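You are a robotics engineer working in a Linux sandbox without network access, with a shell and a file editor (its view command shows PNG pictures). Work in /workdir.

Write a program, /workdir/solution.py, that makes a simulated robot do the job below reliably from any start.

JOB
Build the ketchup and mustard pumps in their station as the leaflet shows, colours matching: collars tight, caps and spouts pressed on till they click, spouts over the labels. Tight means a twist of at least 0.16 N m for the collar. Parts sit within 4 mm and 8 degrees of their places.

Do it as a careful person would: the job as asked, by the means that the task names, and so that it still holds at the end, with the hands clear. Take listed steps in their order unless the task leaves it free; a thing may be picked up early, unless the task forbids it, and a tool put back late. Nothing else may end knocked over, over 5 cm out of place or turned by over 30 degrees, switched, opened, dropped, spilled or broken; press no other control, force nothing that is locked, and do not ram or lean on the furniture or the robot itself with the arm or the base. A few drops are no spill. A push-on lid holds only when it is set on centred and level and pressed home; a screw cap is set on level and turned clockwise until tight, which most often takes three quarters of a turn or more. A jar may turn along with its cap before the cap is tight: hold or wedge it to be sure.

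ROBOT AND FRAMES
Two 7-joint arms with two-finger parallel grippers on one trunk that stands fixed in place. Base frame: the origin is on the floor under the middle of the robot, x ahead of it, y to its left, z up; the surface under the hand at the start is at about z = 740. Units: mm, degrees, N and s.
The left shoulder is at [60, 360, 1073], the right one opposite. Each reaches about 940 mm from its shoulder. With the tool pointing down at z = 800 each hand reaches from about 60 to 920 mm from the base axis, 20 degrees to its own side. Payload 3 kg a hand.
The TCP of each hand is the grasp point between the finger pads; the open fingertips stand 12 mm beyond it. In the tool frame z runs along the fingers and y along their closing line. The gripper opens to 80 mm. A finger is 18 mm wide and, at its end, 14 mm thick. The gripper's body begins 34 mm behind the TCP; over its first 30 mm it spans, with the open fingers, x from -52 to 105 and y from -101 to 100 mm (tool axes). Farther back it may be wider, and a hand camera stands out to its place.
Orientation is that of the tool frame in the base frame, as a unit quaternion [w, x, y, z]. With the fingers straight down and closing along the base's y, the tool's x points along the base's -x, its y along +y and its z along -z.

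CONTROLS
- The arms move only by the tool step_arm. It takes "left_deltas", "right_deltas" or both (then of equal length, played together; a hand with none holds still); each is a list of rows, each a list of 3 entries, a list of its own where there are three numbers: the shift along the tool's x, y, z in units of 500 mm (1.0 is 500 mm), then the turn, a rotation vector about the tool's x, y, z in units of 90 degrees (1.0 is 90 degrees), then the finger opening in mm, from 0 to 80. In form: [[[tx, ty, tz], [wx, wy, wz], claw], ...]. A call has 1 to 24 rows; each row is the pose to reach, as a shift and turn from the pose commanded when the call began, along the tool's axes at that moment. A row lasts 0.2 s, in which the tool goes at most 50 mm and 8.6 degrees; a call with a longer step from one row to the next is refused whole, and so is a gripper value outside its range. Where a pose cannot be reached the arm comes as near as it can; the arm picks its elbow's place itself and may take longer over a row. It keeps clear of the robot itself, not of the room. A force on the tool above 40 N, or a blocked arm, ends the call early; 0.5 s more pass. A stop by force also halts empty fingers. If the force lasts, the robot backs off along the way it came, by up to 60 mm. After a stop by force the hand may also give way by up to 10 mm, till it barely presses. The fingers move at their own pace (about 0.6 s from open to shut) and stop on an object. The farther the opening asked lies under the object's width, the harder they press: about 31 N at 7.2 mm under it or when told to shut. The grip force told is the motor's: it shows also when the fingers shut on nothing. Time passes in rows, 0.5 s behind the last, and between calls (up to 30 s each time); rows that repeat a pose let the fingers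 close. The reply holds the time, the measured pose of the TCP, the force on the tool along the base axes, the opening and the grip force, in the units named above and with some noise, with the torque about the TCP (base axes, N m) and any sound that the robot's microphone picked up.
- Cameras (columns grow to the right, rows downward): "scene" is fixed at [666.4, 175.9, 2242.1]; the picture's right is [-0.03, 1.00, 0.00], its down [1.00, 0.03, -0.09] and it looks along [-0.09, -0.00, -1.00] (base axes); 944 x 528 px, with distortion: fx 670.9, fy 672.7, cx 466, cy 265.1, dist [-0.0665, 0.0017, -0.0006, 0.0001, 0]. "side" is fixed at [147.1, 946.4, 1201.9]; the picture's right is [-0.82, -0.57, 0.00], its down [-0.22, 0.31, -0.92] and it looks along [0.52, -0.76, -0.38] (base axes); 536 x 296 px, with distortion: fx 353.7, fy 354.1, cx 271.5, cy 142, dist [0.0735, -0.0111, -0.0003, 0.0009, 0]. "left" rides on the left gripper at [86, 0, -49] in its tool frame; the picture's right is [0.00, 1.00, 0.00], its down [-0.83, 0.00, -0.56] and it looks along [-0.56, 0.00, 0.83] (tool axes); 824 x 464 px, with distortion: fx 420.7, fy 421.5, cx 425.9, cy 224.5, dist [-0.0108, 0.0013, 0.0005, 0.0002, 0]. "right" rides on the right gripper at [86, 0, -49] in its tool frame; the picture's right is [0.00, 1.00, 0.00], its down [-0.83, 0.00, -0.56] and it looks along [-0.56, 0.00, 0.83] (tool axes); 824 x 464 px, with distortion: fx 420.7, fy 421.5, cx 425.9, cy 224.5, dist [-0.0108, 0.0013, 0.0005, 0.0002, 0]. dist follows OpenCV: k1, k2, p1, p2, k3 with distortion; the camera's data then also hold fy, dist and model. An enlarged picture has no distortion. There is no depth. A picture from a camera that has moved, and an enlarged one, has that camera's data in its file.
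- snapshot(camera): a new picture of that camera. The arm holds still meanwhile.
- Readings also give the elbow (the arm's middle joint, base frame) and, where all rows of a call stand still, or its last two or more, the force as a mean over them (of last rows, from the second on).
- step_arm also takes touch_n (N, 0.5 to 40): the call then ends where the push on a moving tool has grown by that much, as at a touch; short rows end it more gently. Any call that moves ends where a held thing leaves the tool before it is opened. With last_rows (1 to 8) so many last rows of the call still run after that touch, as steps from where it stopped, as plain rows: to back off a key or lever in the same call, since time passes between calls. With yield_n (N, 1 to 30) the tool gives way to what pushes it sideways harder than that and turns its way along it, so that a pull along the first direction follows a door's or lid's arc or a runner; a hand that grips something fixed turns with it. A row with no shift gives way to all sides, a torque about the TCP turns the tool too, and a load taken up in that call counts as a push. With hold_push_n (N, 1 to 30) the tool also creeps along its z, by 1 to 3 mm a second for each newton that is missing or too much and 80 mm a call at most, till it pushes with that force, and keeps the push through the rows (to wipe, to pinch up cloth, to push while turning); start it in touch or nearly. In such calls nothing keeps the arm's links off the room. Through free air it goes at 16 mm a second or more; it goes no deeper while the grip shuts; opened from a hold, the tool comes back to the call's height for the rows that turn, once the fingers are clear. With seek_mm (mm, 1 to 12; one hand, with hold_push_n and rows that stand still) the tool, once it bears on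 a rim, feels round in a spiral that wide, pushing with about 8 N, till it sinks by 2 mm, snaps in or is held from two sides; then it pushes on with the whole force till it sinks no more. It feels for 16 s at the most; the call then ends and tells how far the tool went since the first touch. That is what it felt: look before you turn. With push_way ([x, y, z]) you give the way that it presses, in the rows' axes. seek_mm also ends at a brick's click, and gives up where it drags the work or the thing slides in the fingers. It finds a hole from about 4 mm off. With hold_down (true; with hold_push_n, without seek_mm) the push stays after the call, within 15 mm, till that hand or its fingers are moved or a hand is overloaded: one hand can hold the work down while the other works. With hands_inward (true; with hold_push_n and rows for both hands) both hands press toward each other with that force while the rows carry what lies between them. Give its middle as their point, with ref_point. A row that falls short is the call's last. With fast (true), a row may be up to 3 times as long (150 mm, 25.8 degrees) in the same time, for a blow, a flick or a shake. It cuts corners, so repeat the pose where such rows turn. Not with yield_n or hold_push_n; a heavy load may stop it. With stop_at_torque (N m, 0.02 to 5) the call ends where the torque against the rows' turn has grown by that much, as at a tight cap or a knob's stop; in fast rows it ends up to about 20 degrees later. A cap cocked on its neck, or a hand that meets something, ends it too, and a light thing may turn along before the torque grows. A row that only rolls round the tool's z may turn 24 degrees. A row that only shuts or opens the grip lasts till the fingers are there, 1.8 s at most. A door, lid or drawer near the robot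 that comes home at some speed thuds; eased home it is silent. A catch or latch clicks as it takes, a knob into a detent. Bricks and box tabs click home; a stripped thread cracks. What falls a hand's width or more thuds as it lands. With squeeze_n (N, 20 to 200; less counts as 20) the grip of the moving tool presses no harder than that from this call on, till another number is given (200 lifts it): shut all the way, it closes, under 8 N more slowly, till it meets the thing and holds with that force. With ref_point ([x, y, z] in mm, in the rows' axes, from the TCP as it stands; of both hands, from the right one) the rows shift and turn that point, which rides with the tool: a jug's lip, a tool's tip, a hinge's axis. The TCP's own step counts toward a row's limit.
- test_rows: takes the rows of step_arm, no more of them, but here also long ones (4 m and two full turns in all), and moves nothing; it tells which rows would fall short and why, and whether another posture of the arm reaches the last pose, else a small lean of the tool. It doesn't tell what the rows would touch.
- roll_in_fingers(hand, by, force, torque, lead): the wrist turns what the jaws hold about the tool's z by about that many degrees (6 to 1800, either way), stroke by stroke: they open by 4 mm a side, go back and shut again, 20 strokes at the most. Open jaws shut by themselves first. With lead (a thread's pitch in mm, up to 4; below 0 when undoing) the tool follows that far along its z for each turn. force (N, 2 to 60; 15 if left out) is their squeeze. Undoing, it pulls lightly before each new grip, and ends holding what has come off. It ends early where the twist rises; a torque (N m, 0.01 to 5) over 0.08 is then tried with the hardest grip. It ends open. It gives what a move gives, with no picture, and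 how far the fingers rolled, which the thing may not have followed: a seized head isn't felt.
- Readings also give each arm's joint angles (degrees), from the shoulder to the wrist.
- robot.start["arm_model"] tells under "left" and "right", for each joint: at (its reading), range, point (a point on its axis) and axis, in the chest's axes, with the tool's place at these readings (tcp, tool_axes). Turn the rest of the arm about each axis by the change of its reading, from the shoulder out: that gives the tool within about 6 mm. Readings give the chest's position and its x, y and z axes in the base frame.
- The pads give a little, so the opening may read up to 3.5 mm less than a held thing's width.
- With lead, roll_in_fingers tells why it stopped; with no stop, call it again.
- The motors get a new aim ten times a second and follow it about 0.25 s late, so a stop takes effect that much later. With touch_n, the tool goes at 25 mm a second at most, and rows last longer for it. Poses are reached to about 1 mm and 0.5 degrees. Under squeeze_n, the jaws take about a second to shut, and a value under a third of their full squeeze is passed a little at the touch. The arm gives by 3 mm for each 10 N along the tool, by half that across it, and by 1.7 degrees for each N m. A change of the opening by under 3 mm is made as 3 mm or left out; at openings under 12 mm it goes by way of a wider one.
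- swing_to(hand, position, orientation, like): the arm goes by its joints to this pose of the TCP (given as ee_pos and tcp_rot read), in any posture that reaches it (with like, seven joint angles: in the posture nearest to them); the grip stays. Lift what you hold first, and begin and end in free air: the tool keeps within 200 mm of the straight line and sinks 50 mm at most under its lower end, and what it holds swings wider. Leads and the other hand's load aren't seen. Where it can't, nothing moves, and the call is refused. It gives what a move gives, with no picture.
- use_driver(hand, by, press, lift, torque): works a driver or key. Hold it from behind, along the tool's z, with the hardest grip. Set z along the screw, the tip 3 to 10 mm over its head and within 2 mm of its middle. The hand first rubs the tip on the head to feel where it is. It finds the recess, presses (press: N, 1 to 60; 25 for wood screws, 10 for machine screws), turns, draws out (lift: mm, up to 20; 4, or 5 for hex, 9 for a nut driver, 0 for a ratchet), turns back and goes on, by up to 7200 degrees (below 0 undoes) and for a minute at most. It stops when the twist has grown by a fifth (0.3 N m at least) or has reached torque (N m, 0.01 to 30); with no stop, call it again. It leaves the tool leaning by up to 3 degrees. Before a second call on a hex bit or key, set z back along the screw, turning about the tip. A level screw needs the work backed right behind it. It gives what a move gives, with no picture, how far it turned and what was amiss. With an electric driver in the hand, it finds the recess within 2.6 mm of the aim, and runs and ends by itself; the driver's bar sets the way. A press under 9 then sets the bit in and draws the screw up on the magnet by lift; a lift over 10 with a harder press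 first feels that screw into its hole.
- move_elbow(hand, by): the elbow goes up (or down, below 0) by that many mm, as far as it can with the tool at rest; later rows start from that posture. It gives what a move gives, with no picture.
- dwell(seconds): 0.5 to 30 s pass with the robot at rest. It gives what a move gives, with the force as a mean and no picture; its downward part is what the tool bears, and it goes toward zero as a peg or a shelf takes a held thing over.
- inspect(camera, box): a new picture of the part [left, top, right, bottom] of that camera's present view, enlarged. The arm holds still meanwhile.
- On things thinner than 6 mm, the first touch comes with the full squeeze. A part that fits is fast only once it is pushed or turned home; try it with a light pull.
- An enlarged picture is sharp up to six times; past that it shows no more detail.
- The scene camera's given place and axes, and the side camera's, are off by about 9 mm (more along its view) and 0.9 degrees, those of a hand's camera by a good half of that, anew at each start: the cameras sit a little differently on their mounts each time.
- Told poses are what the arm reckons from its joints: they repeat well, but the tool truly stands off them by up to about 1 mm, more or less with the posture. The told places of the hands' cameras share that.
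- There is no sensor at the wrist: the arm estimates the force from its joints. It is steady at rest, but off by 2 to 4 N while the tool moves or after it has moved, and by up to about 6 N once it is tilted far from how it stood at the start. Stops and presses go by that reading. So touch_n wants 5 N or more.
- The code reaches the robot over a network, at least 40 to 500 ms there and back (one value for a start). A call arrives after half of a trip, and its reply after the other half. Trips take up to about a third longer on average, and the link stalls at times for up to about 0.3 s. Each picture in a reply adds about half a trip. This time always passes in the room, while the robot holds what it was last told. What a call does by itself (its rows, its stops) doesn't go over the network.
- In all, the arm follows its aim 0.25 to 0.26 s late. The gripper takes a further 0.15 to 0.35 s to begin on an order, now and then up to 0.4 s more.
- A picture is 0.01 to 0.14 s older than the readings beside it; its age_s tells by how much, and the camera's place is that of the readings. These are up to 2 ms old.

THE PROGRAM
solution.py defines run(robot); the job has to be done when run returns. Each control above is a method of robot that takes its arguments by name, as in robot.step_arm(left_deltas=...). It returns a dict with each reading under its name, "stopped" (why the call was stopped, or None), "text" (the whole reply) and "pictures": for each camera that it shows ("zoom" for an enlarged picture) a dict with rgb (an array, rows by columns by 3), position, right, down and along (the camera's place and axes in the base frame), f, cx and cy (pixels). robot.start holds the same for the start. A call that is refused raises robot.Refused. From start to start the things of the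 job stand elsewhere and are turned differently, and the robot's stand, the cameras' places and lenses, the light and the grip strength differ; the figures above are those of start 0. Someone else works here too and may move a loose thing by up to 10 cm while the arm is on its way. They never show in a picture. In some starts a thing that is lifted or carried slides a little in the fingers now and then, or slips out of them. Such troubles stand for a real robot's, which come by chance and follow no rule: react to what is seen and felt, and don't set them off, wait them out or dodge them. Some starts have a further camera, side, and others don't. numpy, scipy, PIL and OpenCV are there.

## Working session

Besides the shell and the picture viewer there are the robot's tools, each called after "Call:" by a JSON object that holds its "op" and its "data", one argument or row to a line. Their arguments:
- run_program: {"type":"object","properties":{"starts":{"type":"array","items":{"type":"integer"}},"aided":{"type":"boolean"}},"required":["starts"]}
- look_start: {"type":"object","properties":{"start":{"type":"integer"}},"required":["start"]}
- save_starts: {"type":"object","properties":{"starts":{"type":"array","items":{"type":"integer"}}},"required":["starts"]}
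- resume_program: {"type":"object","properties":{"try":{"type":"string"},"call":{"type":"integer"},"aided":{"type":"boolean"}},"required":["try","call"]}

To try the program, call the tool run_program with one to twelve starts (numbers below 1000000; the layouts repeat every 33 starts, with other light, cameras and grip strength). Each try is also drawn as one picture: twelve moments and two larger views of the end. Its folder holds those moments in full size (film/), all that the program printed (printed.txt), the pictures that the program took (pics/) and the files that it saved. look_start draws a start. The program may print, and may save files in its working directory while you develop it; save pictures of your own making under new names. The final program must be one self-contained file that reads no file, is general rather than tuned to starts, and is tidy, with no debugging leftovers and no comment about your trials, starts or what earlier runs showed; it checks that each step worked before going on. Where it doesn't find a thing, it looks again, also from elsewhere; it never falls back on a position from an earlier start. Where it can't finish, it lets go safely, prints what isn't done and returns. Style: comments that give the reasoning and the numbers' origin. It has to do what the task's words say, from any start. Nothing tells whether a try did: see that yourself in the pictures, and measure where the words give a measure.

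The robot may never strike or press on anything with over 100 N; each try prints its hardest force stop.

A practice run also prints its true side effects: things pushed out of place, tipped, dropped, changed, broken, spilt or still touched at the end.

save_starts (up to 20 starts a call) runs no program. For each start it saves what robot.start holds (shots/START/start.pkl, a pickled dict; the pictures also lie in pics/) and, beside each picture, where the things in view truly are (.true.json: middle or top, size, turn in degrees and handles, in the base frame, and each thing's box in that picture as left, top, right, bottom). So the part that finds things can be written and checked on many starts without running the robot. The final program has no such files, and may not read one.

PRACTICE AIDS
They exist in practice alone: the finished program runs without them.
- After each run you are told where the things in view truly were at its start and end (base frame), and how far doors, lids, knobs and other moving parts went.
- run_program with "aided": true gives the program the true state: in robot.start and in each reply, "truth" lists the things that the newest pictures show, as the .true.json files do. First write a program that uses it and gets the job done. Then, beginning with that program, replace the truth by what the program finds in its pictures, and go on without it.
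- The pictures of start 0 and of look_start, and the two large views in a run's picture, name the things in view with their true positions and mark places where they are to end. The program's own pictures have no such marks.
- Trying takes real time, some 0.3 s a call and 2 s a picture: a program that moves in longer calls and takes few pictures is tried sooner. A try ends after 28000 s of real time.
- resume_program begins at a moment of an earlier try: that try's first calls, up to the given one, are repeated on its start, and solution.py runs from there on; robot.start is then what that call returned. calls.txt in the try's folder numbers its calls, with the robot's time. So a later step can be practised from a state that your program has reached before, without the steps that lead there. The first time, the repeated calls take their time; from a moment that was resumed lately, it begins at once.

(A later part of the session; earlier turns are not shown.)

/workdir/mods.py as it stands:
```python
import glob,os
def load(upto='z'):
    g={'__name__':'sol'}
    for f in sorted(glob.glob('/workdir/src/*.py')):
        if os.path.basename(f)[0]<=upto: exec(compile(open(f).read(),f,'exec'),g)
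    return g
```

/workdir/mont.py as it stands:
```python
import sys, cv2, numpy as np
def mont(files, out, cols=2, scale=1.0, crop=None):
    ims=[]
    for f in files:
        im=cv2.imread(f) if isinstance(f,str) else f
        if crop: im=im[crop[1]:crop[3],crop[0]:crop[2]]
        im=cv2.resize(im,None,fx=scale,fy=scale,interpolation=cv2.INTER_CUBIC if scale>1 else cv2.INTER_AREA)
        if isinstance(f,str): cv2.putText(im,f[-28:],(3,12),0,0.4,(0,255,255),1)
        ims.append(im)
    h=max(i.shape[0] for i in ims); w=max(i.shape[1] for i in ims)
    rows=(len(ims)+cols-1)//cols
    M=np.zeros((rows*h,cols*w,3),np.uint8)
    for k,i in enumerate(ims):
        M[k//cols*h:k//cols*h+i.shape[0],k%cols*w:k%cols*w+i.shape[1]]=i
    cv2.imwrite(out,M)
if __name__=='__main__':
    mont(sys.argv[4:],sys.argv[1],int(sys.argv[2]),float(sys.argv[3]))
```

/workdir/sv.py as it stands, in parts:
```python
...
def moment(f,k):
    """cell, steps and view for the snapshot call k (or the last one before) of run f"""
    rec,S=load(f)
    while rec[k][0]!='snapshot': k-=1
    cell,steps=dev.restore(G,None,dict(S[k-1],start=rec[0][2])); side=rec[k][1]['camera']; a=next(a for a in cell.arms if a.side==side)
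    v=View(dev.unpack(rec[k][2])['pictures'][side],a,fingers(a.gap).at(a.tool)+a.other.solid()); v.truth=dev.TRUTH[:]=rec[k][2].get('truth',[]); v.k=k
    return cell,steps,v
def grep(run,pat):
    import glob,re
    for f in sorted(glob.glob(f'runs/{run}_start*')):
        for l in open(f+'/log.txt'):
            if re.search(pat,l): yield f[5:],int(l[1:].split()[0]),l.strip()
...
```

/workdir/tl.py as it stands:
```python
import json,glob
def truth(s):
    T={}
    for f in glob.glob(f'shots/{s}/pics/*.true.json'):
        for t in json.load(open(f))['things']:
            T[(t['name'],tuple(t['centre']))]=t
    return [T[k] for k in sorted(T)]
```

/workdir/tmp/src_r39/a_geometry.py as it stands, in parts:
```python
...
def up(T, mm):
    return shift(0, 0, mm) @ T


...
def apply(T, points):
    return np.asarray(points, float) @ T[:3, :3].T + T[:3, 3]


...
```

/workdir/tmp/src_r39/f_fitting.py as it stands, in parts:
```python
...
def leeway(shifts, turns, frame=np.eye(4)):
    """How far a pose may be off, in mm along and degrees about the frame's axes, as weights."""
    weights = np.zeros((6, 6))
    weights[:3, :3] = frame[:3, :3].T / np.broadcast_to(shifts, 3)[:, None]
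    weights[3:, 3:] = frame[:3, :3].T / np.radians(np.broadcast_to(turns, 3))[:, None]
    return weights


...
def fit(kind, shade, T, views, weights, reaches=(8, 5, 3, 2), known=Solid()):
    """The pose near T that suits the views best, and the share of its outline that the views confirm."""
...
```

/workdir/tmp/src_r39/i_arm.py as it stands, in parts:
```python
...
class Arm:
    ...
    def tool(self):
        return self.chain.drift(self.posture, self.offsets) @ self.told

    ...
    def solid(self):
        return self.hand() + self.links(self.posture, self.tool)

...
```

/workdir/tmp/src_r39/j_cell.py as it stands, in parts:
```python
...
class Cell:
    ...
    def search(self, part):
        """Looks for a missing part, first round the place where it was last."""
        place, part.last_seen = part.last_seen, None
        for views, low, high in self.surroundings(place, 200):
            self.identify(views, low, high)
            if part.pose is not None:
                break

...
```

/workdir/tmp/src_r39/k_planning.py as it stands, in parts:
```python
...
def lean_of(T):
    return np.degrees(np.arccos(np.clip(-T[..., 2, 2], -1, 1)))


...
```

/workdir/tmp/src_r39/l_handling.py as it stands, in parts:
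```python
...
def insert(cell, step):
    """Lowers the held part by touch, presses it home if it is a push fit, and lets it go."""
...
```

View /workdir/tmp/m.png

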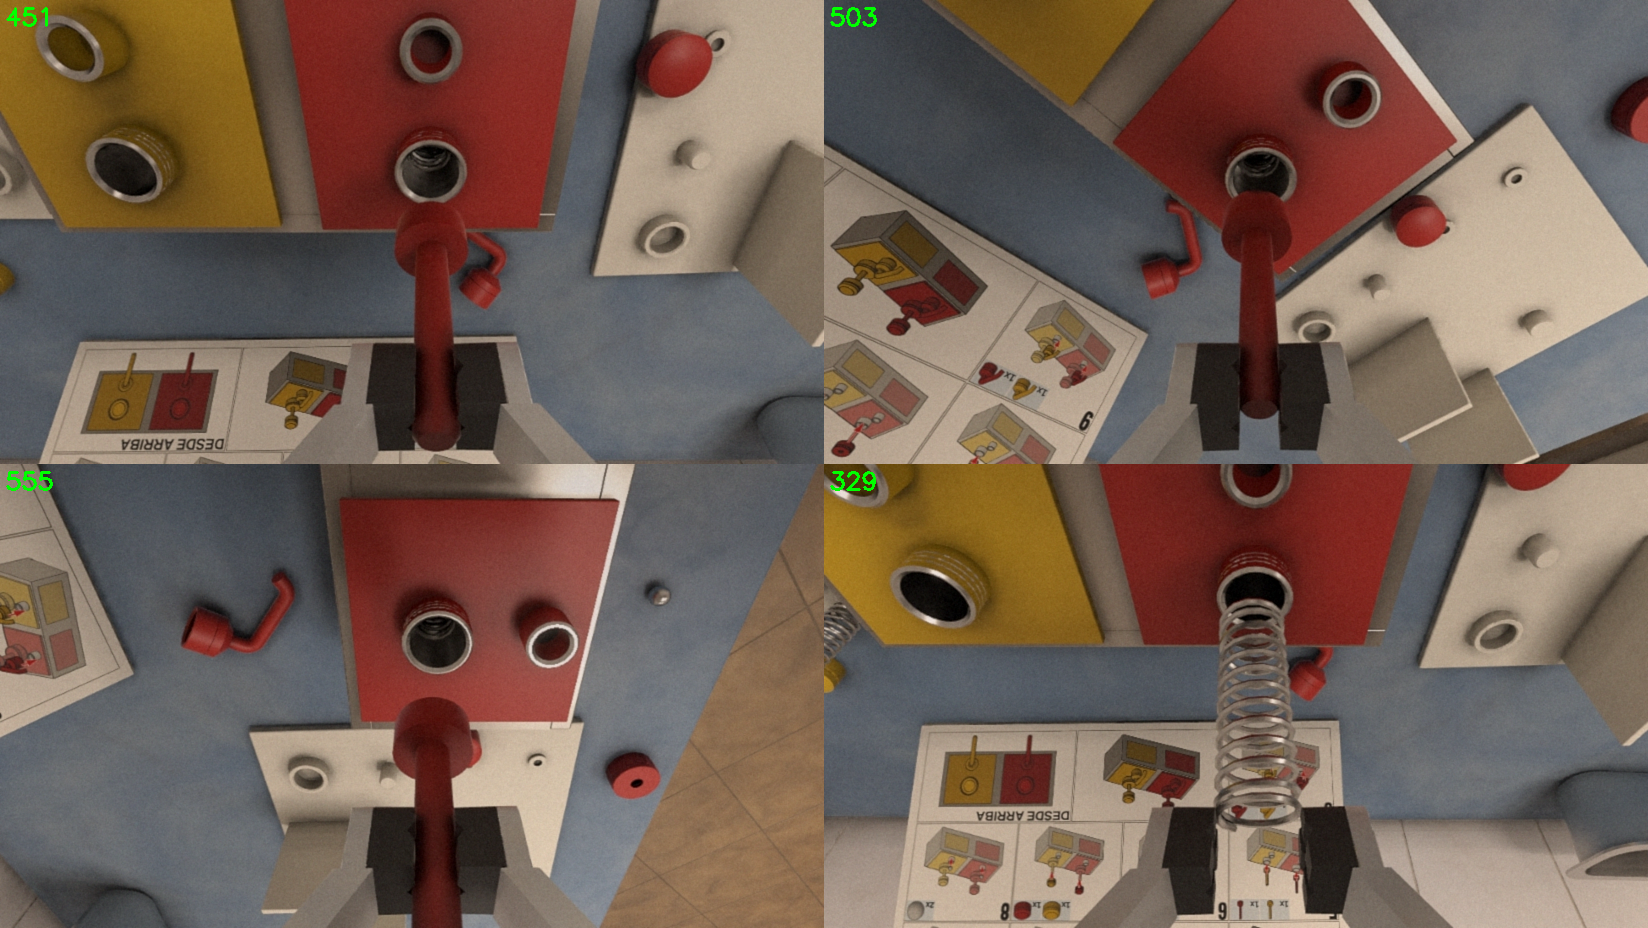

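```bash
cd /workdir && cat src/f_fitting.py src/e_views.py sv.py | head -340; cat tmp/s53.py
```

```text
# ----------------------------------------------------------------------------------------------
# Fitting a shape to pictures: its outline is drawn onto the border of its shade.
# ----------------------------------------------------------------------------------------------


def outline(view, solid, spacing):
    """Points on the solid's silhouette, and the outward directions there in the picture."""
    points, outward, owners, hulls = [], [], [], []
    for k, piece in enumerate(solid.pieces):
        corners = piece.reshape(-1, 3)
        pixels = view.project(corners)[0]
        ring = cv2.convexHull(pixels.astype(np.float32), returnPoints=False)[:, 0]
        corners, pixels = corners[np.r_[ring, ring[0]]], pixels[np.r_[ring, ring[0]]]
        normals = unit(np.diff(pixels, axis=0)[:, ::-1] * [1, -1])
        way = np.r_[0, np.cumsum(np.linalg.norm(np.diff(corners, axis=0), axis=1))]
        steps = np.arange(spacing / 2, way[-1], spacing)
        points.append(np.stack([np.interp(steps, way, column) for column in corners.T], 1))
        outward.append(normals[np.searchsorted(way, steps) - 1])
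        owners += [k] * len(steps)
        hulls.append((normals, np.sum(normals * pixels[:-1], 1)))
    points, outward = np.vstack(points), np.vstack(outward)
    pixels, depths = view.project(points)
    beside = pixels + outward * (view.K[0, 0] / np.maximum(depths, 1))[:, None]
    covered = [((beside @ normals.T - offsets).max(1) < 0) & (np.array(owners) != k) for k, (normals, offsets) in enumerate(hulls)]
    keep = ~np.any(covered, 0) & view.covers(pixels) & (depths > 20)
    return points[keep], outward[keep]


def borders(view, shade, points, outward, reach):
    """For each point the border of the shade within `reach` mm: a plane through the eye, and how clear it is."""
    pixels, depths = view.project(points)
    per_mm = view.K[0, 0] / depths[:, None]
    step = np.maximum(reach * per_mm / 10, 0.5)
    offsets = np.arange(-13, 14)
    line = lookup(view.shade(shade, points[0]), pixels[:, None] + (offsets * step)[..., None] * outward[:, None]) / 255
    # A border is a fall of the shade over six steps; of two borders the nearer one counts for more.
    fall = line[:, :-6] - line[:, 6:]
    best = np.argmax(fall * np.exp(-(offsets[3:-3] * step / per_mm / reach) ** 2), 1)[:, None]
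    drops = np.take_along_axis(np.maximum(-np.diff(line), 0), best + np.arange(6), 1) + 1e-6
    found = offsets[0] + best + 0.5 + (drops @ np.arange(6) / drops.sum(1))[:, None]
    # The glints of steel bloom about 1.1 mm past its edge.
    border = pixels + (found * step - 1.1 * per_mm * (shade == "steel")) * outward
    planes = np.c_[outward, -np.sum(outward * border, 1)] @ view.P
    return planes / np.linalg.norm(planes[:, :3], axis=1, keepdims=True), ramp(np.take_along_axis(fall, best, 1)[:, 0], 0.15, 0.5)


def leeway(shifts, turns, frame=np.eye(4)):
    """How far a pose may be off, in mm along and degrees about the frame's axes, as weights."""
    weights = np.zeros((6, 6))
    weights[:3, :3] = frame[:3, :3].T / np.broadcast_to(shifts, 3)[:, None]
    weights[3:, 3:] = frame[:3, :3].T / np.radians(np.broadcast_to(turns, 3))[:, None]
    return weights


def telling(view, points, shade, known):
    """Whether a border of that shade would show at these points: none does behind other things, nor in front of
    those of the same shade."""
    backdrop = known.only(known.shades == shade)
    return ~(view.hands.hides(view.eye, points, 1.5) | known.hides(view.eye, points, -0.5) | backdrop.hides(view.eye, 3 * points - 2 * view.eye, 1))


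def fit(kind, shade, T, views, weights, reaches=(8, 5, 3, 2), known=Solid()):
    """The pose near T that suits the views best, and the share of its outline that the views confirm."""
    first, share = T, 0.0
    spacing = np.ptp(np.r_[kind.shown.low, kind.shown.high], axis=0).max() / 20
    views = [view for view in views if view.covers(view.project(apply(T, kind.middle))[0], -0.2 * view.size[1])]
    for reach in reaches:
        shown, steel, sights = kind.shown.at(T), kind.steel.at(T), []
        for view in views:
            points, outward = outline(view, shown, spacing)
            if len(points):
                clear = telling(view, points, shade, known) & ~steel.hides(view.eye, points, 1)
                if clear.sum() > 3:
                    sights.append((view, apply(inverse(T), points[clear]), outward[clear]))
        if not sights:
            return first, 0.0
        own = np.vstack([points for _, points, _ in sights])
        for _ in range(2):
            planes, clarity = map(np.concatenate, zip(*(borders(view, shade, apply(T, points), outward, reach) for view, points, outward in sights)))
            for _ in range(3):
                points, centre = apply(T, own), apply(T, kind.middle)
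                errors = np.sum(planes[:, :3] * points, 1) + planes[:, 3]
                # Neighbouring points err alike, so each is trusted to 1 mm only; strays count less and less.
                trust = np.sqrt(clarity) / (1 + (errors / (0.4 * reach)) ** 2)
                A = np.c_[planes[:, :3], np.cross(points - centre, planes[:, :3])] * trust[:, None]
                gone = np.r_[centre - apply(first, kind.middle), rotation_vector(T @ inverse(first))]
                change = -np.linalg.solve(A.T @ A + weights.T @ weights, A.T @ (trust * errors) + weights.T @ weights @ gone)
                T = shift(centre + change[:3]) @ twist(change[3:]) @ shift(-centre) @ T
        # A few points may fit by chance, the more likely the more views there are to choose from.
        share = np.sum(clarity * ramp(-np.abs(errors), -1.8, -0.8)) / (len(errors) + 10 * min(len(views), 4))
    return T, share


def rested(kind, T, doubt):
    """A fitted pose as the part can rest: upright if it leans by no more than the doubt, and not in the table."""
    if angle_between(T[:3, 2], Z * np.sign(T[2, 2])) < doubt:
        T = aligned(T @ shift(kind.middle), Z * np.sign(T[2, 2])) @ shift(-kind.middle)
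    # A part that seems to dip in by more than a fit's error hangs over the table's edge.
    dip = TABLE - apply(T, kind.skin)[:, 2].min()
    return up(T, dip) if 0 < dip < 4 else T


def marks_seen(kind, shade, T, views, known):
    """From 1 if the part's bare marks show as gaps in its shade, to -1 if the shade covers them."""
    marks, shown, values = apply(T, kind.marks), kind.shown.at(T), []
    for view in views:
        pixels = view.project(marks)[0]
        beyond = marks + 150 * unit(marks - view.eye)
        telling = view.covers(pixels) & shown.hides(view.eye, beyond, -1) & ~(shown + view.hands + known).hides(view.eye, marks)
        # Little light gets into a hole.
        usual = np.percentile(lookup(view.rgb, view.project(apply(T, kind.skin))[0][None])[0].max(1), 70)
        lit = ramp(lookup(view.rgb, pixels[None])[0].max(1) / (usual + 1), 0.35, 0.6)
        values.append((1 - lit * lookup(view.shade(shade, marks[0]), pixels[None])[0] / 127)[telling])
    return np.concatenate(values).sum() / (sum(map(len, values)) + len(marks))


def roundness(views, centres, known):
    """How sharp a border runs round a ball at each of these places, which lie close together.

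    A polished ball has no shade of its own. On a rack its outline shows; on the table, the line on which it
    mirrors the horizon. Soft shadows change as much just outside such a line as across it.
    """
    scores, middle = [np.zeros(len(centres))], centres.mean(0)
    for view in views:
        sight = unit(view.eye - middle)
        for line in circle(np.zeros(3), sight, 7), 7 * unit(sight + circle(np.zeros(3), Z, 1)):
            clear = in_sight(view, middle + line, known)
            if clear.sum() > 20:
                step = max(0.6, np.linalg.norm(middle - view.eye) / view.K[0, 0]) * unit(line - line.mean(0))
                inner, outer, far = (lookup(view.rgb, view.project(centres[:, None] + (line + k * step)[clear])[0]) for k in (-1, 1, 3))
                contrast = np.abs(inner - outer).sum(-1) - np.abs(outer - far).sum(-1)
                scores.append(np.clip(contrast / (outer.sum(-1) + 60) / 0.15, -0.3, 1).mean(1))
    return np.sum(scores, 0) / max(len(scores) - 1, 2)


def in_sight(view, points, known):
    return view.covers(view.project(points)[0], 12) & ~view.hands.hides(view.eye, points, 2) & ~known.hides(view.eye, points, -1)


def glints(views, centre, known):
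    """For each view that has the place in sight, how surely a lamp glints there: a white spot that is brighter
    than all on a ring of 3.5 mm round it. Edges, corners and tubes have none."""
    found = []
    for view in views:
        if in_sight(view, centre[None] + 4 * Z, known)[0]:
            ring = circle(np.zeros(3), centre - view.eye, 1)
            spots = centre + np.mgrid[-4.5:4.6:0.5, -4.5:4.6:0.5].reshape(2, -1).T @ ring[[0, 8]]
            white = lookup(view.rgb, view.project(spots[:, None] + np.vstack([np.zeros(3), 3.5 * ring]))[0]).min(-1)
            found.append(ramp(np.max((white[:, 0] - white[:, 1:].max(1)) / (white[:, 0] + 20)), 0.02, 0.15))
    return found


def fit_ball(centre, views, known, reach):
    """The best place for a ball on the same level, and a score of its roundness and glints: 0.5 to 0.8 for a ball,
    and up to 0.4 for other bright things."""
    views = [view for view in views if view.covers(view.project(centre)[0])]
    for span in reach, reach / 6:
        centres = centre + np.mgrid[-1:1:17j, -1:1:17j, 0:1].reshape(3, -1).T * span
        scores = roundness(views, centres, known)
        centre = centres[np.argmax(scores)]
    seen = glints(views, centre, known)
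    return shift(centre), np.sqrt(max(scores.max(), 0) * sum(seen) / (len(seen) + 1))
# ----------------------------------------------------------------------------------------------
# Pictures. Only the hand cameras are used: they come close, and they can be calibrated.
# ----------------------------------------------------------------------------------------------

CAMERA = shift(86, 0, -49) @ pose(np.array([[0, 1, 0], [-0.829, 0, -0.559], [-0.559, 0, 0.829]]).T)


def ramp(values, low, high):
    return np.clip((values - low) / (high - low), 0, 1)


class View:
    def __init__(self, picture, arm, hands):
        self.K = np.array([[picture["f"], 0, picture["cx"]], [0, picture.get("fy", picture["f"]), picture["cy"]], [0, 0, 1]])
        rgb = np.ascontiguousarray(picture["rgb"])
        self.size = rgb.shape[1::-1]
        maps = cv2.initUndistortRectifyMap(self.K, np.array(picture.get("dist", np.zeros(5))), None, self.K, self.size, cv2.CV_32FC1)
        self.rgb = cv2.remap(rgb, *maps, cv2.INTER_CUBIC, borderMode=cv2.BORDER_REPLICATE)
        self.arm, self.posture, self.told_tool, self.hands, self.shades = arm, arm.posture, arm.told, hands, {}
        told = pose(np.array([picture[axis] for axis in ("right", "down", "along")]).T, picture["position"])
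        self.on_mount = inverse(arm.told @ CAMERA) @ told
        self.place()

    def place(self):
        """Sets the camera's pose by the arm's calibration."""
        self.tool = self.arm.chain.drift(self.posture, self.arm.offsets) @ self.told_tool
        self.pose = self.tool @ self.arm.camera @ self.on_mount
        self.eye, self.P = self.pose[:3, 3], self.K @ inverse(self.pose)[:3]

    def project(self, points):
        """Pixels and depths."""
        p = points @ self.P[:, :3].T + self.P[:, 3]
        return p[..., :2] / np.maximum(p[..., 2:], 1), p[..., 2]

    def covers(self, pixels, border=3):
        return ((pixels > border) & (pixels < np.array(self.size) - 1 - border)).all(-1)

    def blank(self, image, solid, rim):
        """A copy of the image with 0 where the solid shows, and that many pixels round it."""
        mask = np.zeros_like(image)
        for piece in solid.pieces:
            pixels, depths = self.project(piece.reshape(-1, 3))
            if depths.min() > 1:
                cv2.fillConvexPoly(mask, cv2.convexHull(pixels.astype(np.int32)), 1)
        return image * (cv2.dilate(mask, np.ones((2 * rim + 1,) * 2)) == 0)

    def shade(self, name, place):
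        """How surely each pixel shows red, yellow, the table's blue, dark, an edge, or steel near that place (1 to 255)."""
        per_mm = np.clip(round(2 * self.K[0, 0] / np.linalg.norm(place - self.eye)) / 2, 1, 6) if name == "steel" else 0
        if (name, per_mm) not in self.shades:
            r, g, b = cv2.split(cv2.GaussianBlur(self.rgb.astype(np.float32), (0, 0), 0.8))
            # Ratios hold in any light; the 12 grey levels quiet the grain in dark places.
            bright = np.maximum(np.maximum(r, g), b) + 12
            if name == "red":
                sure = ramp((r - np.maximum(g, b) - 0.9 * np.maximum(g - b, 0)) / bright, 0.04, 0.38)
            elif name == "yellow":
                sure = ramp((np.minimum(r, g) - b - 0.9 * np.maximum(r - g, 0)) / bright, 0.05, 0.27)
            elif name == "blue":
                sure = ramp((b - r) / bright, 0.0, 0.2)
            elif name == "dark":
                sure = ramp(-bright, -160, -20)
            elif name == "edge":
                slope = np.hypot(cv2.Sobel(g, -1, 1, 0), cv2.Sobel(g, -1, 0, 1)) / 8
                sure = ramp(slope / (cv2.blur(g, (7, 7)) + 30), 0.012, 0.05)
            else:
                # Steel is a patch of fine glints, above the grain. Closing fills the gaps between a
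                # spring's coils; opening then wipes out the thin lines that other things' edges leave.
                fine = np.abs(r - cv2.GaussianBlur(r, (0, 0), max(1.2, 0.6 * per_mm))) / (cv2.blur(r, (9, 9)) + 30)
                sure = ramp(fine - 3 * np.median(fine), 0.005, 0.025)
                # Where a soft lens blurs the glints, it still shows as a narrow grey patch on the table's blue.
                warmth = cv2.GaussianBlur((r - b) / bright, (0, 0), 0.7 * per_mm)
                warmer = cv2.morphologyEx(warmth, cv2.MORPH_TOPHAT, np.ones((int(35 * per_mm),) * 2))
                sure = np.maximum(sure, ramp(warmer - np.median(warmer), 0.05, 0.15) * ramp(-warmth, -0.35, -0.25))
                for operation, mm in (cv2.MORPH_CLOSE, 5), (cv2.MORPH_OPEN, 7):
                    sure = cv2.morphologyEx(sure, operation, cv2.getStructuringElement(cv2.MORPH_ELLIPSE, (int(mm * per_mm) | 1,) * 2))
            self.shades[name, per_mm] = (1 + 254 * sure).astype(np.uint8)
        return self.shades[name, per_mm]


def lookup(image, pixels):
    return cv2.remap(image, pixels.astype(np.float32), None, cv2.INTER_LINEAR, borderMode=cv2.BORDER_REPLICATE).astype(np.float32)


class Grid:
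    """Cells in a box over the table."""

    def __init__(self, low, high, cell):
        self.low, self.cell = np.array(low, float), cell
        self.shape = tuple(((np.array(high) - low) // cell).astype(int) + 1)

    def places(self, cells):
        return self.low[:np.shape(cells)[-1]] + self.cell * np.asarray(cells)

    def cells(self, places):
        return np.round((places - self.low[:np.shape(places)[-1]]) / self.cell).astype(np.int32)

    def layer(self, view, image, z, known):
        """The image as thrown on the level z; 0 where the view doesn't reach or something known is in the way."""
        H = view.P @ [[0, self.cell, self.low[0]], [self.cell, 0, self.low[1]], [0, 0, z], [0, 0, 1]]
        layer = cv2.warpPerspective(image, H, self.shape[1::-1], flags=cv2.INTER_NEAREST | cv2.WARP_INVERSE_MAP)
        layer[H[2, 0] * np.arange(self.shape[1]) + H[2, 1] * np.arange(self.shape[0])[:, None] < -H[2, 2]] = 0
        for piece in (view.hands + known).pieces:
            corners = piece.reshape(-1, 3) - view.eye
            level = z - view.eye[2]
            if corners[:, 2].max() > level + 1:
                shadow = view.eye[:2] + corners[:, :2] * level / np.clip(corners[:, 2:], level, -5)
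                cv2.fillConvexPoly(layer, cv2.convexHull(self.cells(shadow)[:, ::-1].copy()), 0)
        return layer

    def vote(self, views, shade, known=Solid()):
        """The shade's mean (0 to 1) in each cell over the views that see it; half of that if one view alone does.

        A known thing of the same shade tells nothing about the cells in front of it.
        """
        total, count = np.zeros(self.shape, np.uint16), np.zeros(self.shape, np.uint8)
        for view in views:
            below = view.eye + view.pose[:3, 2] * (view.eye[2] - TABLE) / max(-view.pose[2, 2], 0.5)
            image = view.blank(view.shade(shade, below), known.only(known.shades == shade), 2)
            for k in range(self.shape[2]):
                layer = self.layer(view, image, self.low[2] + k * self.cell, known)
                total[..., k] += layer
                count[..., k] += layer > 0
        return total / (np.float32(255) * np.maximum(count, 2))
import mods,dev,numpy as np,cv2,pickle,time,sys
from mont import mont
import tl
G=mods.load(); globals().update({k:v for k,v in G.items() if not k.startswith('__')})
np.set_printoptions(precision=1,suppress=True,linewidth=170); cv2.setNumThreads(1)
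def toolof(r,h): return pose(Rotation.from_quat(np.roll(r[h+'_tcp_rot'],-1)).as_matrix(),r[h+'_ee_pos'])
def folder(s):
    import glob; return [f for f in sorted(glob.glob(f'runs/*_start{s}')) if f.split('/')[1][:3] in SURVEYS][-1]
SURVEYS=['024','025']
def views(s,cal=True):
    rec=dev.records(folder(s)); cell=Cell(SimpleNamespace(start=rec[0][2])); out=[]; A={a.side:a for a in cell.arms}
    if cal:
        for a,c in zip(cell.arms,pickle.load(open(f'tmp/cal{s}.pkl','rb'))): a.camera,a.offsets=c
    for n,k,r in rec:
        if isinstance(r,str): continue
        if 'left_ee_pos' in r: cell.reading=r
        if n=='snapshot' and k['camera']!='scene':
            a=A[k['camera']]; out.append(View(dev.unpack(r)['pictures'][a.side],a,fingers(a.gap).at(a.tool)))
    return out
def bgr(v): return v.rgb[...,::-1].copy()
def ortho(v,z,x=(380,1100),y=(-760,860),res=2,img=None):
    H=v.P@np.array([[0,res,x[0]],[res,0,y[0]],[0,0,z],[0,0,1]])
    return cv2.warpPerspective(bgr(v) if img is None else img,H,(int((y[1]-y[0])/res),int((x[1]-x[0])/res)),flags=cv2.INTER_LINEAR|cv2.WARP_INVERSE_MAP)
def overlay(v,kind,T,shade=None,size=110,zoom=2,known=Solid()):
    pts,_=outline(v,kind.shown.at(T),1.5); c=v.project(apply(T,kind.shown.skin(5).mean(0)))[0]
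    ext=max(np.ptp(v.project(pts)[0],axis=0).max()*1.25,40) if len(pts) else 60; k=size*zoom/ext
    M=np.array([[k,0,size*zoom/2-k*c[0]],[0,k,size*zoom/2-k*c[1]]])
    src=bgr(v) if shade is None else cv2.cvtColor(v.shade(shade,T[:3,3]),cv2.COLOR_GRAY2BGR)
    im=cv2.warpAffine(src,M,(size*zoom,)*2,flags=cv2.INTER_CUBIC)
    if len(pts):
        hid=known.hides(v.eye,pts,-0.5)|v.hands.hides(v.eye,pts,1.5)
        for p,h in zip(v.project(pts)[0]@M[:,:2].T+M[:,2],hid): cv2.circle(im,(int(p[0]*8),int(p[1]*8)),6,(255,0,255) if h else (0,255,0),-1,cv2.LINE_AA,3)
    return im
def seeing(V,c,b=20): return sorted([v for v in V if v.covers(v.project(c)[0],b) and not v.hands.hides(v.eye,c[None],5)[0]],key=lambda v:v.project(c)[1])
def run_views(f):
    """all views of a run by call number, each with .truth (newest) and .reading"""
    rec=dev.records(f); cell=Cell(SimpleNamespace(start=rec[0][2])); out={}; A={a.side:a for a in cell.arms}; tr=[]
    for a,c in zip(cell.arms,pickle.load(open(f+'/cal.pkl','rb'))): a.camera,a.offsets=c
    for i,(n,k,r) in enumerate(rec):
        if isinstance(r,str): continue
        if 'left_ee_pos' in r: cell.reading=r
        if n=='snapshot' and k['camera']!='scene':
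            a=A[k['camera']]; v=out[i]=View(dev.unpack(r)['pictures'][a.side],a,fingers(a.gap).at(a.tool)+a.other.solid()); v.truth=r.get('truth',[]); v.reading=cell.reading
    return out
def crop(v,c,half=16,n=128):
    p,d=v.project(np.array(c,float)); k=n/(2*half*v.K[0,0]/d); M=np.array([[k,0,n/2-k*p[0]],[0,k,n/2-k*p[1]]])
    return cv2.warpAffine(bgr(v),M,(n,n),flags=cv2.INTER_CUBIC),M
def dots(im,M,v,pts,col=(0,255,0)):
    for p in v.project(pts)[0]@M[:,:2].T+M[:,2]: cv2.circle(im,(int(p[0]*8),int(p[1]*8)),6,col,-1,cv2.LINE_AA,3)
    return im
_C={}
def load(f):
    if f not in _C: _C.clear(); _C[f]=dev.records('runs/'+f),dev.states('runs/'+f)
    return _C[f]
def moment(f,k):
import sys; sys.path.insert(0,'.')
from sv import *
rec,S=load('036_start50')
cell,steps=dev.restore(G,None,dict(S[100],start=rec[0][2]))
st=[s for s in steps if s.kind is BODY][1]; st.part=cell.part(BODY,'yellow')
t=time.time(); p=picking(cell,st.part,planner_for(cell,st).onward_costs); print(p.arm.side,p.cost,p.gate[:3,3],np.degrees(p.posture),time.time()-t)
print(np.degrees(min(cell.arms[1].chain.postures(cell.arms[1].rest),key=cell.arms[1].chain.strain)))
cell.dead_ends.append((p.arm,p.gate))
t=time.time(); p=picking(cell,st.part,planner_for(cell,st).onward_costs); print(p.arm.side,p.cost,p.gate[:3,3],np.degrees(p.posture),time.time()-t)
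```

```bash
cd /workdir && sed -n '/^def moment/,$p' sv.py; cat tmp/slides.py; sed -n '/^def truth/,/^def /p' dev.py; cat src/d_shapes.py | sed -n 1,81p; python tmp/slides.py 2>&1 | tail -40
```

```text
def moment(f,k):
    """cell, steps and view for the snapshot call k (or the last one before) of run f"""
    rec,S=load(f)
    while rec[k][0]!='snapshot': k-=1
    cell,steps=dev.restore(G,None,dict(S[k-1],start=rec[0][2])); side=rec[k][1]['camera']; a=next(a for a in cell.arms if a.side==side)
    v=View(dev.unpack(rec[k][2])['pictures'][side],a,fingers(a.gap).at(a.tool)+a.other.solid()); v.truth=dev.TRUTH[:]=rec[k][2].get('truth',[]); v.k=k
    return cell,steps,v
def grep(run,pat):
    import glob,re
    for f in sorted(glob.glob(f'runs/{run}_start*')):
        for l in open(f+'/log.txt'):
            if re.search(pat,l): yield f[5:],int(l[1:].split()[0]),l.strip()
def sheet(ims,n=8,name='tmp/m.png'):
    ims=list(ims)
    while len(ims)%n: ims.append(0*ims[0])
    cv2.imwrite(name,np.vstack([np.hstack(ims[i:i+n]) for i in range(0,len(ims),n)]))
def label(im,s): cv2.putText(im,s,(2,12),0,0.42,(0,255,0),1,cv2.LINE_AA); return im
import re,glob,collections,numpy as np
E=collections.defaultdict(list); C=[]
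for f in sorted(glob.glob('runs/03[1-9]_start*/log.txt')):
    L=[l.rstrip() for l in open(f)]
    for i,l in enumerate(L):
        m=re.search(r'carried (\w+) (\w+) ERR \[([^]]*)\] tilt (\d+)/(\w+)',l)
        if m:
            e=np.array(m.group(3).split(),float)
            if np.abs(e).max()<30: E[m.group(2)].append((e,f[5:-8],m.group(4),m.group(5)))
        m=re.search(r'PICK \w+ (collar|cap) .* lean (\d+) rel (\d+) \[([^]]*)\]',l)
        if m:
            g=[(float(x.group(1)),float(x.group(2))) for x in (re.search(r'step_arm \[.* ([\d.]+)\s*\] F.*gap ([\d.]+)',y) for y in L[i:i+12]) if x]
            k=next((k for k in range(2,len(g)-1) if g[k][1]<g[k-1][1]-5 and abs(g[k][0]-g[k-1][0])<3),None)
            if k: C.append((m.group(1),int(m.group(3)),float(m.group(4).split()[2]),g[k][1],g[k+1][1],f[5:-8]))
for k,v in E.items():
    e=np.array([x[0] for x in v]); print(k,len(v),'median',np.median(np.abs(e),0),'big:',[(x[1][1:3]+'_'+x[1][9:],*np.round(x[0]).astype(int).tolist()) for x in v if np.abs(x[0]).max()>3][:14])
for kind in 'collar','cap':
    D=collections.defaultdict(list)
    for c in C:
        if c[0]==kind: D[c[1],round(c[2])].append(c[3:])
    for k in sorted(D): v=np.array([x[:2] for x in D[k]]); print(kind,k,len(v),'gap mean/min',v[:,0].mean().round(1),v[:,0].min(),'after lift',np.sort(v[:,1]-v[:,0]).round(1)[:4])
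def truth(kind,T,frame=None):
    c=T[:3,:3]@CEN[kind.name]+T[:3,3]; C=[t for t in TRUTH if t['name']==NAMES.get(kind.name,kind.name)]
    if not C: return ''
    t=min(C,key=lambda t:np.linalg.norm(t['centre']-c)); e=c-t['centre']; tilt=np.degrees(np.arccos(np.clip(T[2,2],-1,1)))
    if frame is not None: e=e@frame[:3,:3]
    return f"ERR {e} tilt {tilt:.0f}/{t.get('tilt')}"+(f" yaw {np.degrees(np.arctan2(T[1,0],T[0,0])):.0f}/{t.get('yaw')}" if kind.name in('body','spout') else '')
class Recorder:
    def __init__(s,robot):
        s.robot=robot; s.start=robot.start; s.Refused=robot.Refused; s.f=open('rec.pkl','wb'); pickle.dump(('start',{},pack(s.start)),s.f)
    def __getattr__(s,name):
        def call(**kw):
            if 'cell' in LIVE:
                S=state(LIVE['cell'],LIVE.get('steps',[]))
                if S['room'] is LIVE.get('room'): S['room']=None
                else: LIVE['room']=S['room']
                with open('states.pkl','ab') as f: pickle.dump((NOW[0],S),f)
            try:
                unlock()
                try: r=getattr(s.robot,name)(**kw)
                finally: lock()
            except s.Refused as e:
                pickle.dump((name,kw,str(e)),s.f); s.f.flush(); NOW[0]+=1; print('refused',name,e,file=open('log.txt','a')); raise
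            if r.get('truth'): TRUTH[:]=r['truth']
            if name=='step_arm': r.pop('pictures',None)
            pickle.dump((name,kw,pack(r)),s.f); s.f.flush(); NOW[0]+=1; NOW[1]=r.get('time',NOW[1]); return r
        return call
def records(folder):
# ----------------------------------------------------------------------------------------------
# The things of the job, as measured in enlarged pictures. A part's z is up when it is built in.
# ----------------------------------------------------------------------------------------------

TABLE = 740
COLOURS = ("red", "yellow")

# The station's origin is the middle of its top; the labels are on its -y side.
STATION_TOP = TABLE + 95
WELLS = {"red": -66, "yellow": 66}
STATION = Solid(box((-132, 132), (-62, -50), (-95, 0)), box((-132, 132), (50, 62), (-95, 0)),
                *(box(x, (-50, 50), (-95, 0)) for x in ((-132, -116), (-16, 16), (116, 132))))
STATION += Solid(*(box((x - 52, x + 52), (-62, -61), (-75, -12)) for x in WELLS.values()), shades=COLOURS)
# The room that the finished pumps take up.
PUMPS = Solid(box((-122, 122), (-56, 56), (0, 85)))

# The left rack, from the middle of its plate's top; the right one is its mirror image.
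RACK_TOP = TABLE + 8
RACK_PLATE = box((-140, 140), (-120, 120), (-8, 0))
RACK_FITTINGS = [box((19, 131), (y - 2.5, y + 2.5), (0, 89)) for y in (-3.5, 101.5)] + [
    lathe((0, radius), (height, radius), at=at) for at, radius, height in
    (((-105, -80), 8.5, 4), ((-45, -80), 8.5, 4), ((25, -75.5), 6.5, 16), ((95, -75.5), 17, 10), ((-45, 69.5), 11, 12))]

# A pump body's origin is the middle of its plate's top. Both necks end 18 mm above it.
AXIS, BARREL, OUTLET, NECK = np.eye(4), shift(0, 17, 0), shift(0, -33, 0), 18


@dataclass(eq=False)
class Grip:
    """A round place to grip a part by: a frame on its axis, its width, and its lowest and highest z."""
    frame: np.ndarray
    width: float
    low: float
    high: float


class Kind:
    """A kind of part.

    shown: the solid that shows its shade; steel: the bare steel on a coloured part.
    spins: the turns about z that change its outline; alike: poses with nearly the same outline, and
    marks: points on necks and holes that tell these apart.
    """

    def __init__(self, name, shown, grips, steel=Solid(), spins=(0,), alike=(), marks=np.zeros((1, 3))):
        self.name, self.shown, self.steel, self.solid, self.grips = name, shown, steel, shown + steel, grips
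        self.spins, self.alike, self.marks = spins, alike, marks
        self.middle, self.skin, self.round = (shown.low[0] + shown.high[0]) / 2, self.solid.skin(8), len(spins) == 1


def rod(radius, low, high, at=(0, 0)):
    return lathe((low, radius), (high, radius), at=at)


def mouth(radius, z, at=(0, 0)):
    return circle(np.array([*at, z]), Z, radius, 6)


BODY = Kind("body",
            Solid(box((-56, 56), (-56, 56), (-4, 0)), slab((-11, (-47, 47), (-47, 47)), (-4, (-49.5, 49.5), (-49.5, 49.5)))),
            [Grip(BARREL, 31, 0, 18), Grip(BARREL, 30, -85, -11)],
            Solid(rod(15.5, 0, NECK, (0, 17)), rod(11.5, 0, NECK, (0, -33)), rod(15, -85, -11, (0, 17)),
                  *pipe([(0, -33, -11), (0, -33, -62), (0, 3, -77)], 4.5)),
            spins=(0, 22, 45, 67),
            alike=[turn(Z, spin) @ turn(X, flip, (0, 0, -2)) for spin in (0, 90, 180, 270) for flip in (0, 180)][1:],
            marks=np.vstack([mouth(12, NECK, (0, 17)), mouth(9.5, NECK, (0, -33)), mouth(8, -50, (0, 17)), mouth(8, -80, (0, 17))]))
BALL = Kind("ball", Solid(lathe(*((7 * np.sin(a), 7 * np.cos(a)) for a in np.radians(np.arange(-80, 81, 20))))), [Grip(AXIS, 14, -2.5, 2.5)])
SPRING = Kind("spring", Solid(rod(10.75, -35, 35)), [Grip(AXIS, 21.5, -33, 33)])
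PLUNGER = Kind("plunger", Solid(rod(5, 13.5, 75), rod(11.75, 0, 13.5)), [Grip(AXIS, 10, 14, 74), Grip(AXIS, 23.5, 1, 13)])
COLLAR = Kind("collar", Solid(rod(21, 0, 18)), [Grip(AXIS, 42, 0, 18)], alike=[turn(X, 180, (0, 0, 9))], marks=mouth(2, 18.3))
CAP = Kind("cap", Solid(lathe((0, 18), (18.5, 18), (20.3, 13), (21.5, 7), (22, 1))), [Grip(AXIS, 36, 0, 18)],
           alike=[turn(X, 180, (0, 0, 10))], marks=mouth(2, -0.3))
SPOUT = Kind("spout",
             Solid(lathe((0, 15), (19.5, 15), (25.5, 8.5)),
                   *pipe([(0, 0, 25), (0, 0, 38), (0, -2.5, 43), (0, -8, 45.3), (0, -53, 43.3), (0, -58.5, 40), (0, -62.4, 31)], 5)),
             [Grip(AXIS, 30, 0, 19.5), Grip(AXIS, 10, 28, 42), Grip(shift(0, -8, 45.3) @ turn(X, 92.5), 10, 0, 45)],
             spins=range(0, 360, 30))

# The leaflet's stand, from the middle of its foot: a tent whose front leans back by 27 degrees. Its fine
# print looks like a spring's coils.
LEAFLET = Solid(slab((0, (-98, 98), (-212, 212)), (285, (45, 60), (-212, 212))), shades="steel")
body 118 median [0.6 0.6 0.9] big: [('31_1', -3, 1, -3), ('31_8', 3, 1, -4), ('32_22', 1, -1, -4), ('39_122', 4, 0, -5)]
ball 216 median [0.5 0.5 0.4] big: [('31_18', 5, 0, 0), ('33_29', 3, 0, 1)]
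spring 116 median [0.6 0.5 0.3] big: [('36_43', -4, 0, 1), ('39_126', 0, 0, -8)]
plunger 117 median [0.5 0.4 1.3] big: [('31_9', -1, 1, -3), ('39_126', -1, 1, -19), ('39_126', -2, 0, -17), ('39_126', -2, 0, -26), ('39_126', -1, 0, -25), ('39_163', 1, 1, -4)]
collar 108 median [0.6 0.5 0.5] big: [('31_11', -2, 0, 3), ('32_27', -2, -1, 4), ('38_128', -1, -1, -4)]
cap 108 median [0.5 0.5 0.5] big: [('33_28', -4, 0, -13), ('33_28', -4, 0, -11)]
spout 61 median [0.6 0.5 0.6] big: [('31_9', -1, -4, -1), ('36_36', 0, -3, 0)]
collar (0, 13) 4 gap mean/min 40.9 40.8 after lift [0. 0. 0. 0.]
collar (0, 16) 1 gap mean/min 40.7 40.7 after lift [0.]
collar (0, 20) 10 gap mean/min 36.3 0.0 after lift [-0.2  0.   0.   0. ]
collar (0, 23) 57 gap mean/min 40.2 38.1 after lift [-2.7 -0.3  0.   0. ]
collar (15, 16) 1 gap mean/min 40.6 40.6 after lift [0.]
collar (15, 19) 8 gap mean/min 40.8 40.3 after lift [0. 0. 0. 0.]
collar (15, 21) 1 gap mean/min 40.5 40.5 after lift [0.]
collar (15, 23) 20 gap mean/min 40.2 39.3 after lift [-1.1  0.   0.   0. ]
collar (15, 24) 4 gap mean/min 39.8 39.5 after lift [0. 0. 0. 0.]
collar (26, 24) 1 gap mean/min 40.3 40.3 after lift [0.]
collar (30, 18) 1 gap mean/min 41.0 41.0 after lift [0.]
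collar (30, 19) 3 gap mean/min 40.2 40.0 after lift [0. 0. 0.]
collar (30, 22) 2 gap mean/min 40.1 39.4 after lift [0. 0.]
collar (30, 25) 4 gap mean/min 40.2 39.8 after lift [0. 0. 0. 0.]
collar (45, 17) 1 gap mean/min 40.5 40.5 after lift [0.]
collar (45, 18) 3 gap mean/min 40.4 40.0 after lift [0. 0. 0.]
cap (0, 13) 61 gap mean/min 34.9 34.2 after lift [0. 0. 0. 0.]
cap (0, 16) 12 gap mean/min 34.9 34.4 after lift [-0.2  0.   0.   0. ]
cap (10, 14) 1 gap mean/min 34.3 34.3 after lift [0.]
cap (15, 13) 3 gap mean/min 34.8 34.4 after lift [0. 0. 0.]
cap (15, 15) 3 gap mean/min 34.9 34.7 after lift [0. 0. 0.]
cap (15, 16) 26 gap mean/min 34.9 34.5 after lift [-35.1 -34.6  -0.6  -0.3]
cap (15, 18) 3 gap mean/min 34.7 34.6 after lift [0. 0. 0.]
cap (15, 24) 1 gap mean/min 35.0 35.0 after lift [0.]
cap (30, 16) 2 gap mean/min 34.6 34.6 after lift [0. 0.]
cap (30, 18) 2 gap mean/min 35.0 34.8 after lift [0. 0.]
cap (34, 20) 2 gap mean/min 34.5 34.4 after lift [0. 0.]
cap (34, 21) 1 gap mean/min 34.6 34.6 after lift [0.]
cap (45, 21) 1 gap mean/min 34.6 34.6 after lift [0.]
cap (105, 2) 1 gap mean/min 34.8 34.8 after lift [0.]
```

```bash
cd /workdir && nproc && cat > tmp/s56.py <<'E'
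import sys; sys.path.insert(0,'.')
from sv import *
import re
name=sys.argv[2]
for run in sys.argv[1].split(','):
  for f,k,l in grep(run,'carried \\w+ '+name):
    try: cell,steps,v=moment(f,k)
    except Exception as e: print(f,k,e); continue
    part=v.arm.load
    if part is None: continue
    kind=part.kind
    known=cell.solid(part)
    fits=[fit(kind,part.shade,up(part.pose,-mm),[v],leeway((1,1,4),(2,2,2)),(4,2),known) for mm in range(0,31,6)]
    T,share=max(fits,key=lambda x:x[1])
    e=np.array(re.search(r'ERR \[([^]]*)\]',l).group(1).split(),float)@v.tool[:3,:3].T
    s=(part.middle-apply(T,kind.middle))[2]
    print(f[1:3],f[9:],k,part.shade,'lean',round(lean_of(v.tool)),'true',e[2].round(1),'est',s.round(1),'shares',[round(x[1],2) for x in fits],'!!' if abs(s-e[2])>4 else '',flush=True)
E
(for r in 036 038 039; do python tmp/s56.py $r plunger > tmp/o56_$r.txt 2>&1 & done; wait); cat tmp/o56_0*.txt | sed 's/np.float64//g' | cut -c1-130
```

```text
2
36 33 209 red lean 0 true 2.9 est 2.9 shares [(0.61), (0.63), (0.63), (0.22), (0.23), (0.24)] 
36 33 228 yellow lean 0 true 2.0 est 3.4 shares [(0.6), (0.6), (0.27), (0.13), (0.19), (0.17)] 
36 36 211 red lean 0 true -0.5 est -0.5 shares [(0.78), (0.78), (0.39), (0.31), (0.25), (0.24)] 
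36 36 230 yellow lean 15 true -0.3 est 4.1 shares [(0.64), (0.64), (0.64), (0.25), (0.16), (0.09)] !!
36 38 224 red lean 0 true -0.5 est -0.9 shares [(0.62), (0.61), (0.19), (0.11), (0.04), (0.06)] 
36 38 243 yellow lean 0 true -1.2 est 1.0 shares [(0.71), (0.71), (0.4), (0.29), (0.22), (0.25)] 
36 39 271 red lean 0 true 1.8 est 3.1 shares [(0.72), (0.73), (0.74), (0.17), (0.11), (0.02)] 
36 39 291 yellow lean 0 true 2.1 est 2.2 shares [(0.71), (0.72), (0.34), (0.16), (0.1), (0.1)] 
36 43 274 red lean 0 true 2.0 est 3.1 shares [(0.66), (0.66), (0.68), (0.15), (0.14), (0.16)] 
36 43 294 yellow lean 0 true 0.5 est 2.7 shares [(0.66), (0.67), (0.62), (0.21), (0.18), (0.12)] 
36 45 262 red lean 0 true 1.3 est 2.2 shares [(0.69), (0.69), (0.68), (0.13), (0.11), (0.01)] 
36 45 282 yellow lean 0 true 1.2 est 2.7 shares [(0.72), (0.72), (0.71), (0.24), (0.1), (0.11)] 
36 47 306 red lean 0 true 1.6 est 1.1 shares [(0.71), (0.71), (0.47), (0.31), (0.26), (0.24)] 
36 47 325 yellow lean 0 true 1.1 est 2.4 shares [(0.65), (0.65), (0.36), (0.21), (0.13), (0.08)] 
36 49 224 red lean 0 true -0.6 est 1.3 shares [(0.72), (0.73), (0.73), (0.17), (0.1), (0.07)] 
36 49 243 yellow lean 0 true 0.3 est 1.6 shares [(0.73), (0.73), (0.73), (0.31), (0.27), (0.23)] 
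36 64 293 red lean 0 true 2.9 est 2.8 shares [(0.71), (0.71), (0.7), (0.23), (0.18), (0.13)] 
36 64 312 yellow lean 0 true -0.2 est 1.7 shares [(0.73), (0.74), (0.31), (0.19), (0.11), (0.07)] 
38 100 291 red lean 0 true -0.6 est 0.2 shares [(0.64), (0.64), (0.17), (0.1), (0.17), (0.16)] 
38 100 310 yellow lean 0 true 1.9 est 0.9 shares [(0.56), (0.5), (0.16), (0.1), (0.1), (0.13)] 
38 112 220 red lean 30 true -0.7 est 1.3 shares [(0.57), (0.57), (0.45), (0.24), (0.21), (0.19)] 
38 112 252 yellow lean 0 true 1.8 est 2.5 shares [(0.78), (0.77), (0.67), (0.42), (0.36), (0.31)] 
38 118 247 red lean 15 true 0.1 est 1.8 shares [(0.75), (0.79), (0.46), (0.38), (0.35), (0.29)] 
38 118 267 yellow lean 1 true 0.9 est 2.2 shares [(0.72), (0.72), (0.31), (0.21), (0.1), (0.14)] 
38 119 372 red lean 0 true 0.1 est 0.2 shares [(0.72), (0.72), (0.36), (0.12), (0.09), (0.03)] 
38 119 391 yellow lean 0 true 2.0 est 1.7 shares [(0.72), (0.72), (0.26), (0.18), (0.12), (0.06)] 
38 120 212 red lean 0 true 2.6 est 4.2 shares [(0.7), (0.7), (0.71), (0.26), (0.23), (0.19)] 
38 120 232 yellow lean 0 true 1.9 est 1.8 shares [(0.68), (0.67), (0.38), (0.23), (0.11), (0.12)] 
38 121 224 red lean 0 true 1.8 est 3.2 shares [(0.73), (0.73), (0.74), (0.17), (0.12), (0.06)] 
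38 121 244 yellow lean 15 true 1.1 est 1.6 shares [(0.75), (0.74), (0.39), (0.29), (0.19), (0.22)] 
38 123 353 red lean 0 true 0.3 est 1.9 shares [(0.76), (0.75), (0.75), (0.33), (0.25), (0.25)] 
38 123 372 yellow lean 0 true 1.3 est 2.0 shares [(0.77), (0.76), (0.77), (0.38), (0.34), (0.29)] 
38 124 245 red lean 0 true 1.9 est 3.4 shares [(0.72), (0.72), (0.73), (0.14), (0.09), (0.07)] 
38 124 265 yellow lean 15 true 1.0 est 0.5 shares [(0.69), (0.68), (0.31), (0.25), (0.2), (0.18)] 
38 127 211 red lean 0 true 2.2 est 3.0 shares [(0.68), (0.69), (0.68), (0.2), (0.11), (0.05)] 
38 127 231 yellow lean 0 true 1.7 est 2.6 shares [(0.76), (0.76), (0.77), (0.41), (0.33), (0.28)] 
38 128 434 red lean 0 true 1.4 est 3.1 shares [(0.72), (0.73), (0.74), (0.15), (0.13), (0.07)] 
38 128 454 yellow lean 1 true 2.2 est 2.4 shares [(0.74), (0.74), (0.74), (0.24), (0.16), (0.07)] 
39 122 223 red lean 30 true 0.4 est 0.9 shares [(0.6), (0.5), (0.48), (0.38), (0.25), (0.33)] 
39 122 243 yellow lean 0 true -1.1 est 0.8 shares [(0.67), (0.68), (0.36), (0.21), (0.15), (0.13)] 
39 125 215 red lean 0 true 1.2 est 2.9 shares [(0.73), (0.73), (0.74), (0.16), (0.11), (0.03)] 
39 125 235 yellow lean 1 true 0.0 est 0.4 shares [(0.69), (0.69), (0.37), (0.29), (0.25), (0.22)] 
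39 126 451 red lean 0 true 18.9 est 19.7 shares [(0.22), (0.42), (0.52), (0.71), (0.71), (0.71)] 
39 126 460 red lean 0 true 16.8 est 18.5 shares [(0.16), (0.28), (0.44), (0.67), (0.66), (0.41)] 
39 126 503 red lean 0 true 26.2 est 27.9 shares [(0.2), (0.32), (0.41), (0.51), (0.67), (0.66)] 
39 126 512 red lean 0 true 24.9 est 25.1 shares [(0.09), (0.23), (0.38), (0.58), (0.62), (0.62)] 
39 126 555 red lean 0 true 2.5 est 3.6 shares [(0.55), (0.52), (0.52), (0.15), (0.12), (0.14)] 
39 126 576 yellow lean 0 true 1.3 est 0.0 shares [(0.71), (0.71), (0.22), (0.13), (0.1), (0.08)] 
39 129 212 red lean 0 true 1.7 est 2.4 shares [(0.73), (0.74), (0.74), (0.19), (0.12), (0.1)] 
39 129 231 yellow lean 0 true 1.5 est 1.6 shares [(0.72), (0.72), (0.32), (0.21), (0.15), (0.14)] 
39 131 213 red lean 0 true 1.4 est 1.5 shares [(0.57), (0.57), (0.19), (0.19), (0.1), (0.1)] 
39 131 232 yellow lean 0 true 1.5 est 1.8 shares [(0.56), (0.56), (0.27), (0.25), (0.14), (0.11)] 
39 132 209 red lean 0 true 1.3 est 1.3 shares [(0.61), (0.59), (0.61), (0.16), (0.15), (0.13)] 
39 132 228 yellow lean 0 true 1.1 est 2.2 shares [(0.59), (0.57), (0.27), (0.17), (0.19), (0.23)] 
39 133 240 red lean 0 true 1.2 est 1.3 shares [(0.55), (0.55), (0.54), (0.12), (0.1), (0.09)] 
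39 133 260 yellow lean 0 true 1.6 est 1.5 shares [(0.59), (0.58), (0.24), (0.21), (0.2), (0.19)] 
39 134 245 red lean 0 true 0.8 est 0.4 shares [(0.6), (0.58), (0.18), (0.16), (0.04), (0.07)] 
39 134 264 yellow lean 15 true 1.0 est 1.6 shares [(0.71), (0.7), (0.45), (0.36), (0.28), (0.29)] 
39 156 441 red lean 0 true 2.0 est 1.8 shares [(0.74), (0.71), (0.71), (0.31), (0.26), (0.2)] 
39 156 496 yellow lean 15 true -1.0 est 0.2 shares [(0.76), (0.77), (0.35), (0.26), (0.21), (0.22)] 
39 163 305 red lean 0 true 3.6 est 4.0 shares [(0.73), (0.73), (0.74), (0.2), (0.17), (0.08)] 
39 163 324 yellow lean 0 true -0.3 est 1.8 shares [(0.72), (0.73), (0.3), (0.22), (0.15), (0.11)] 
```

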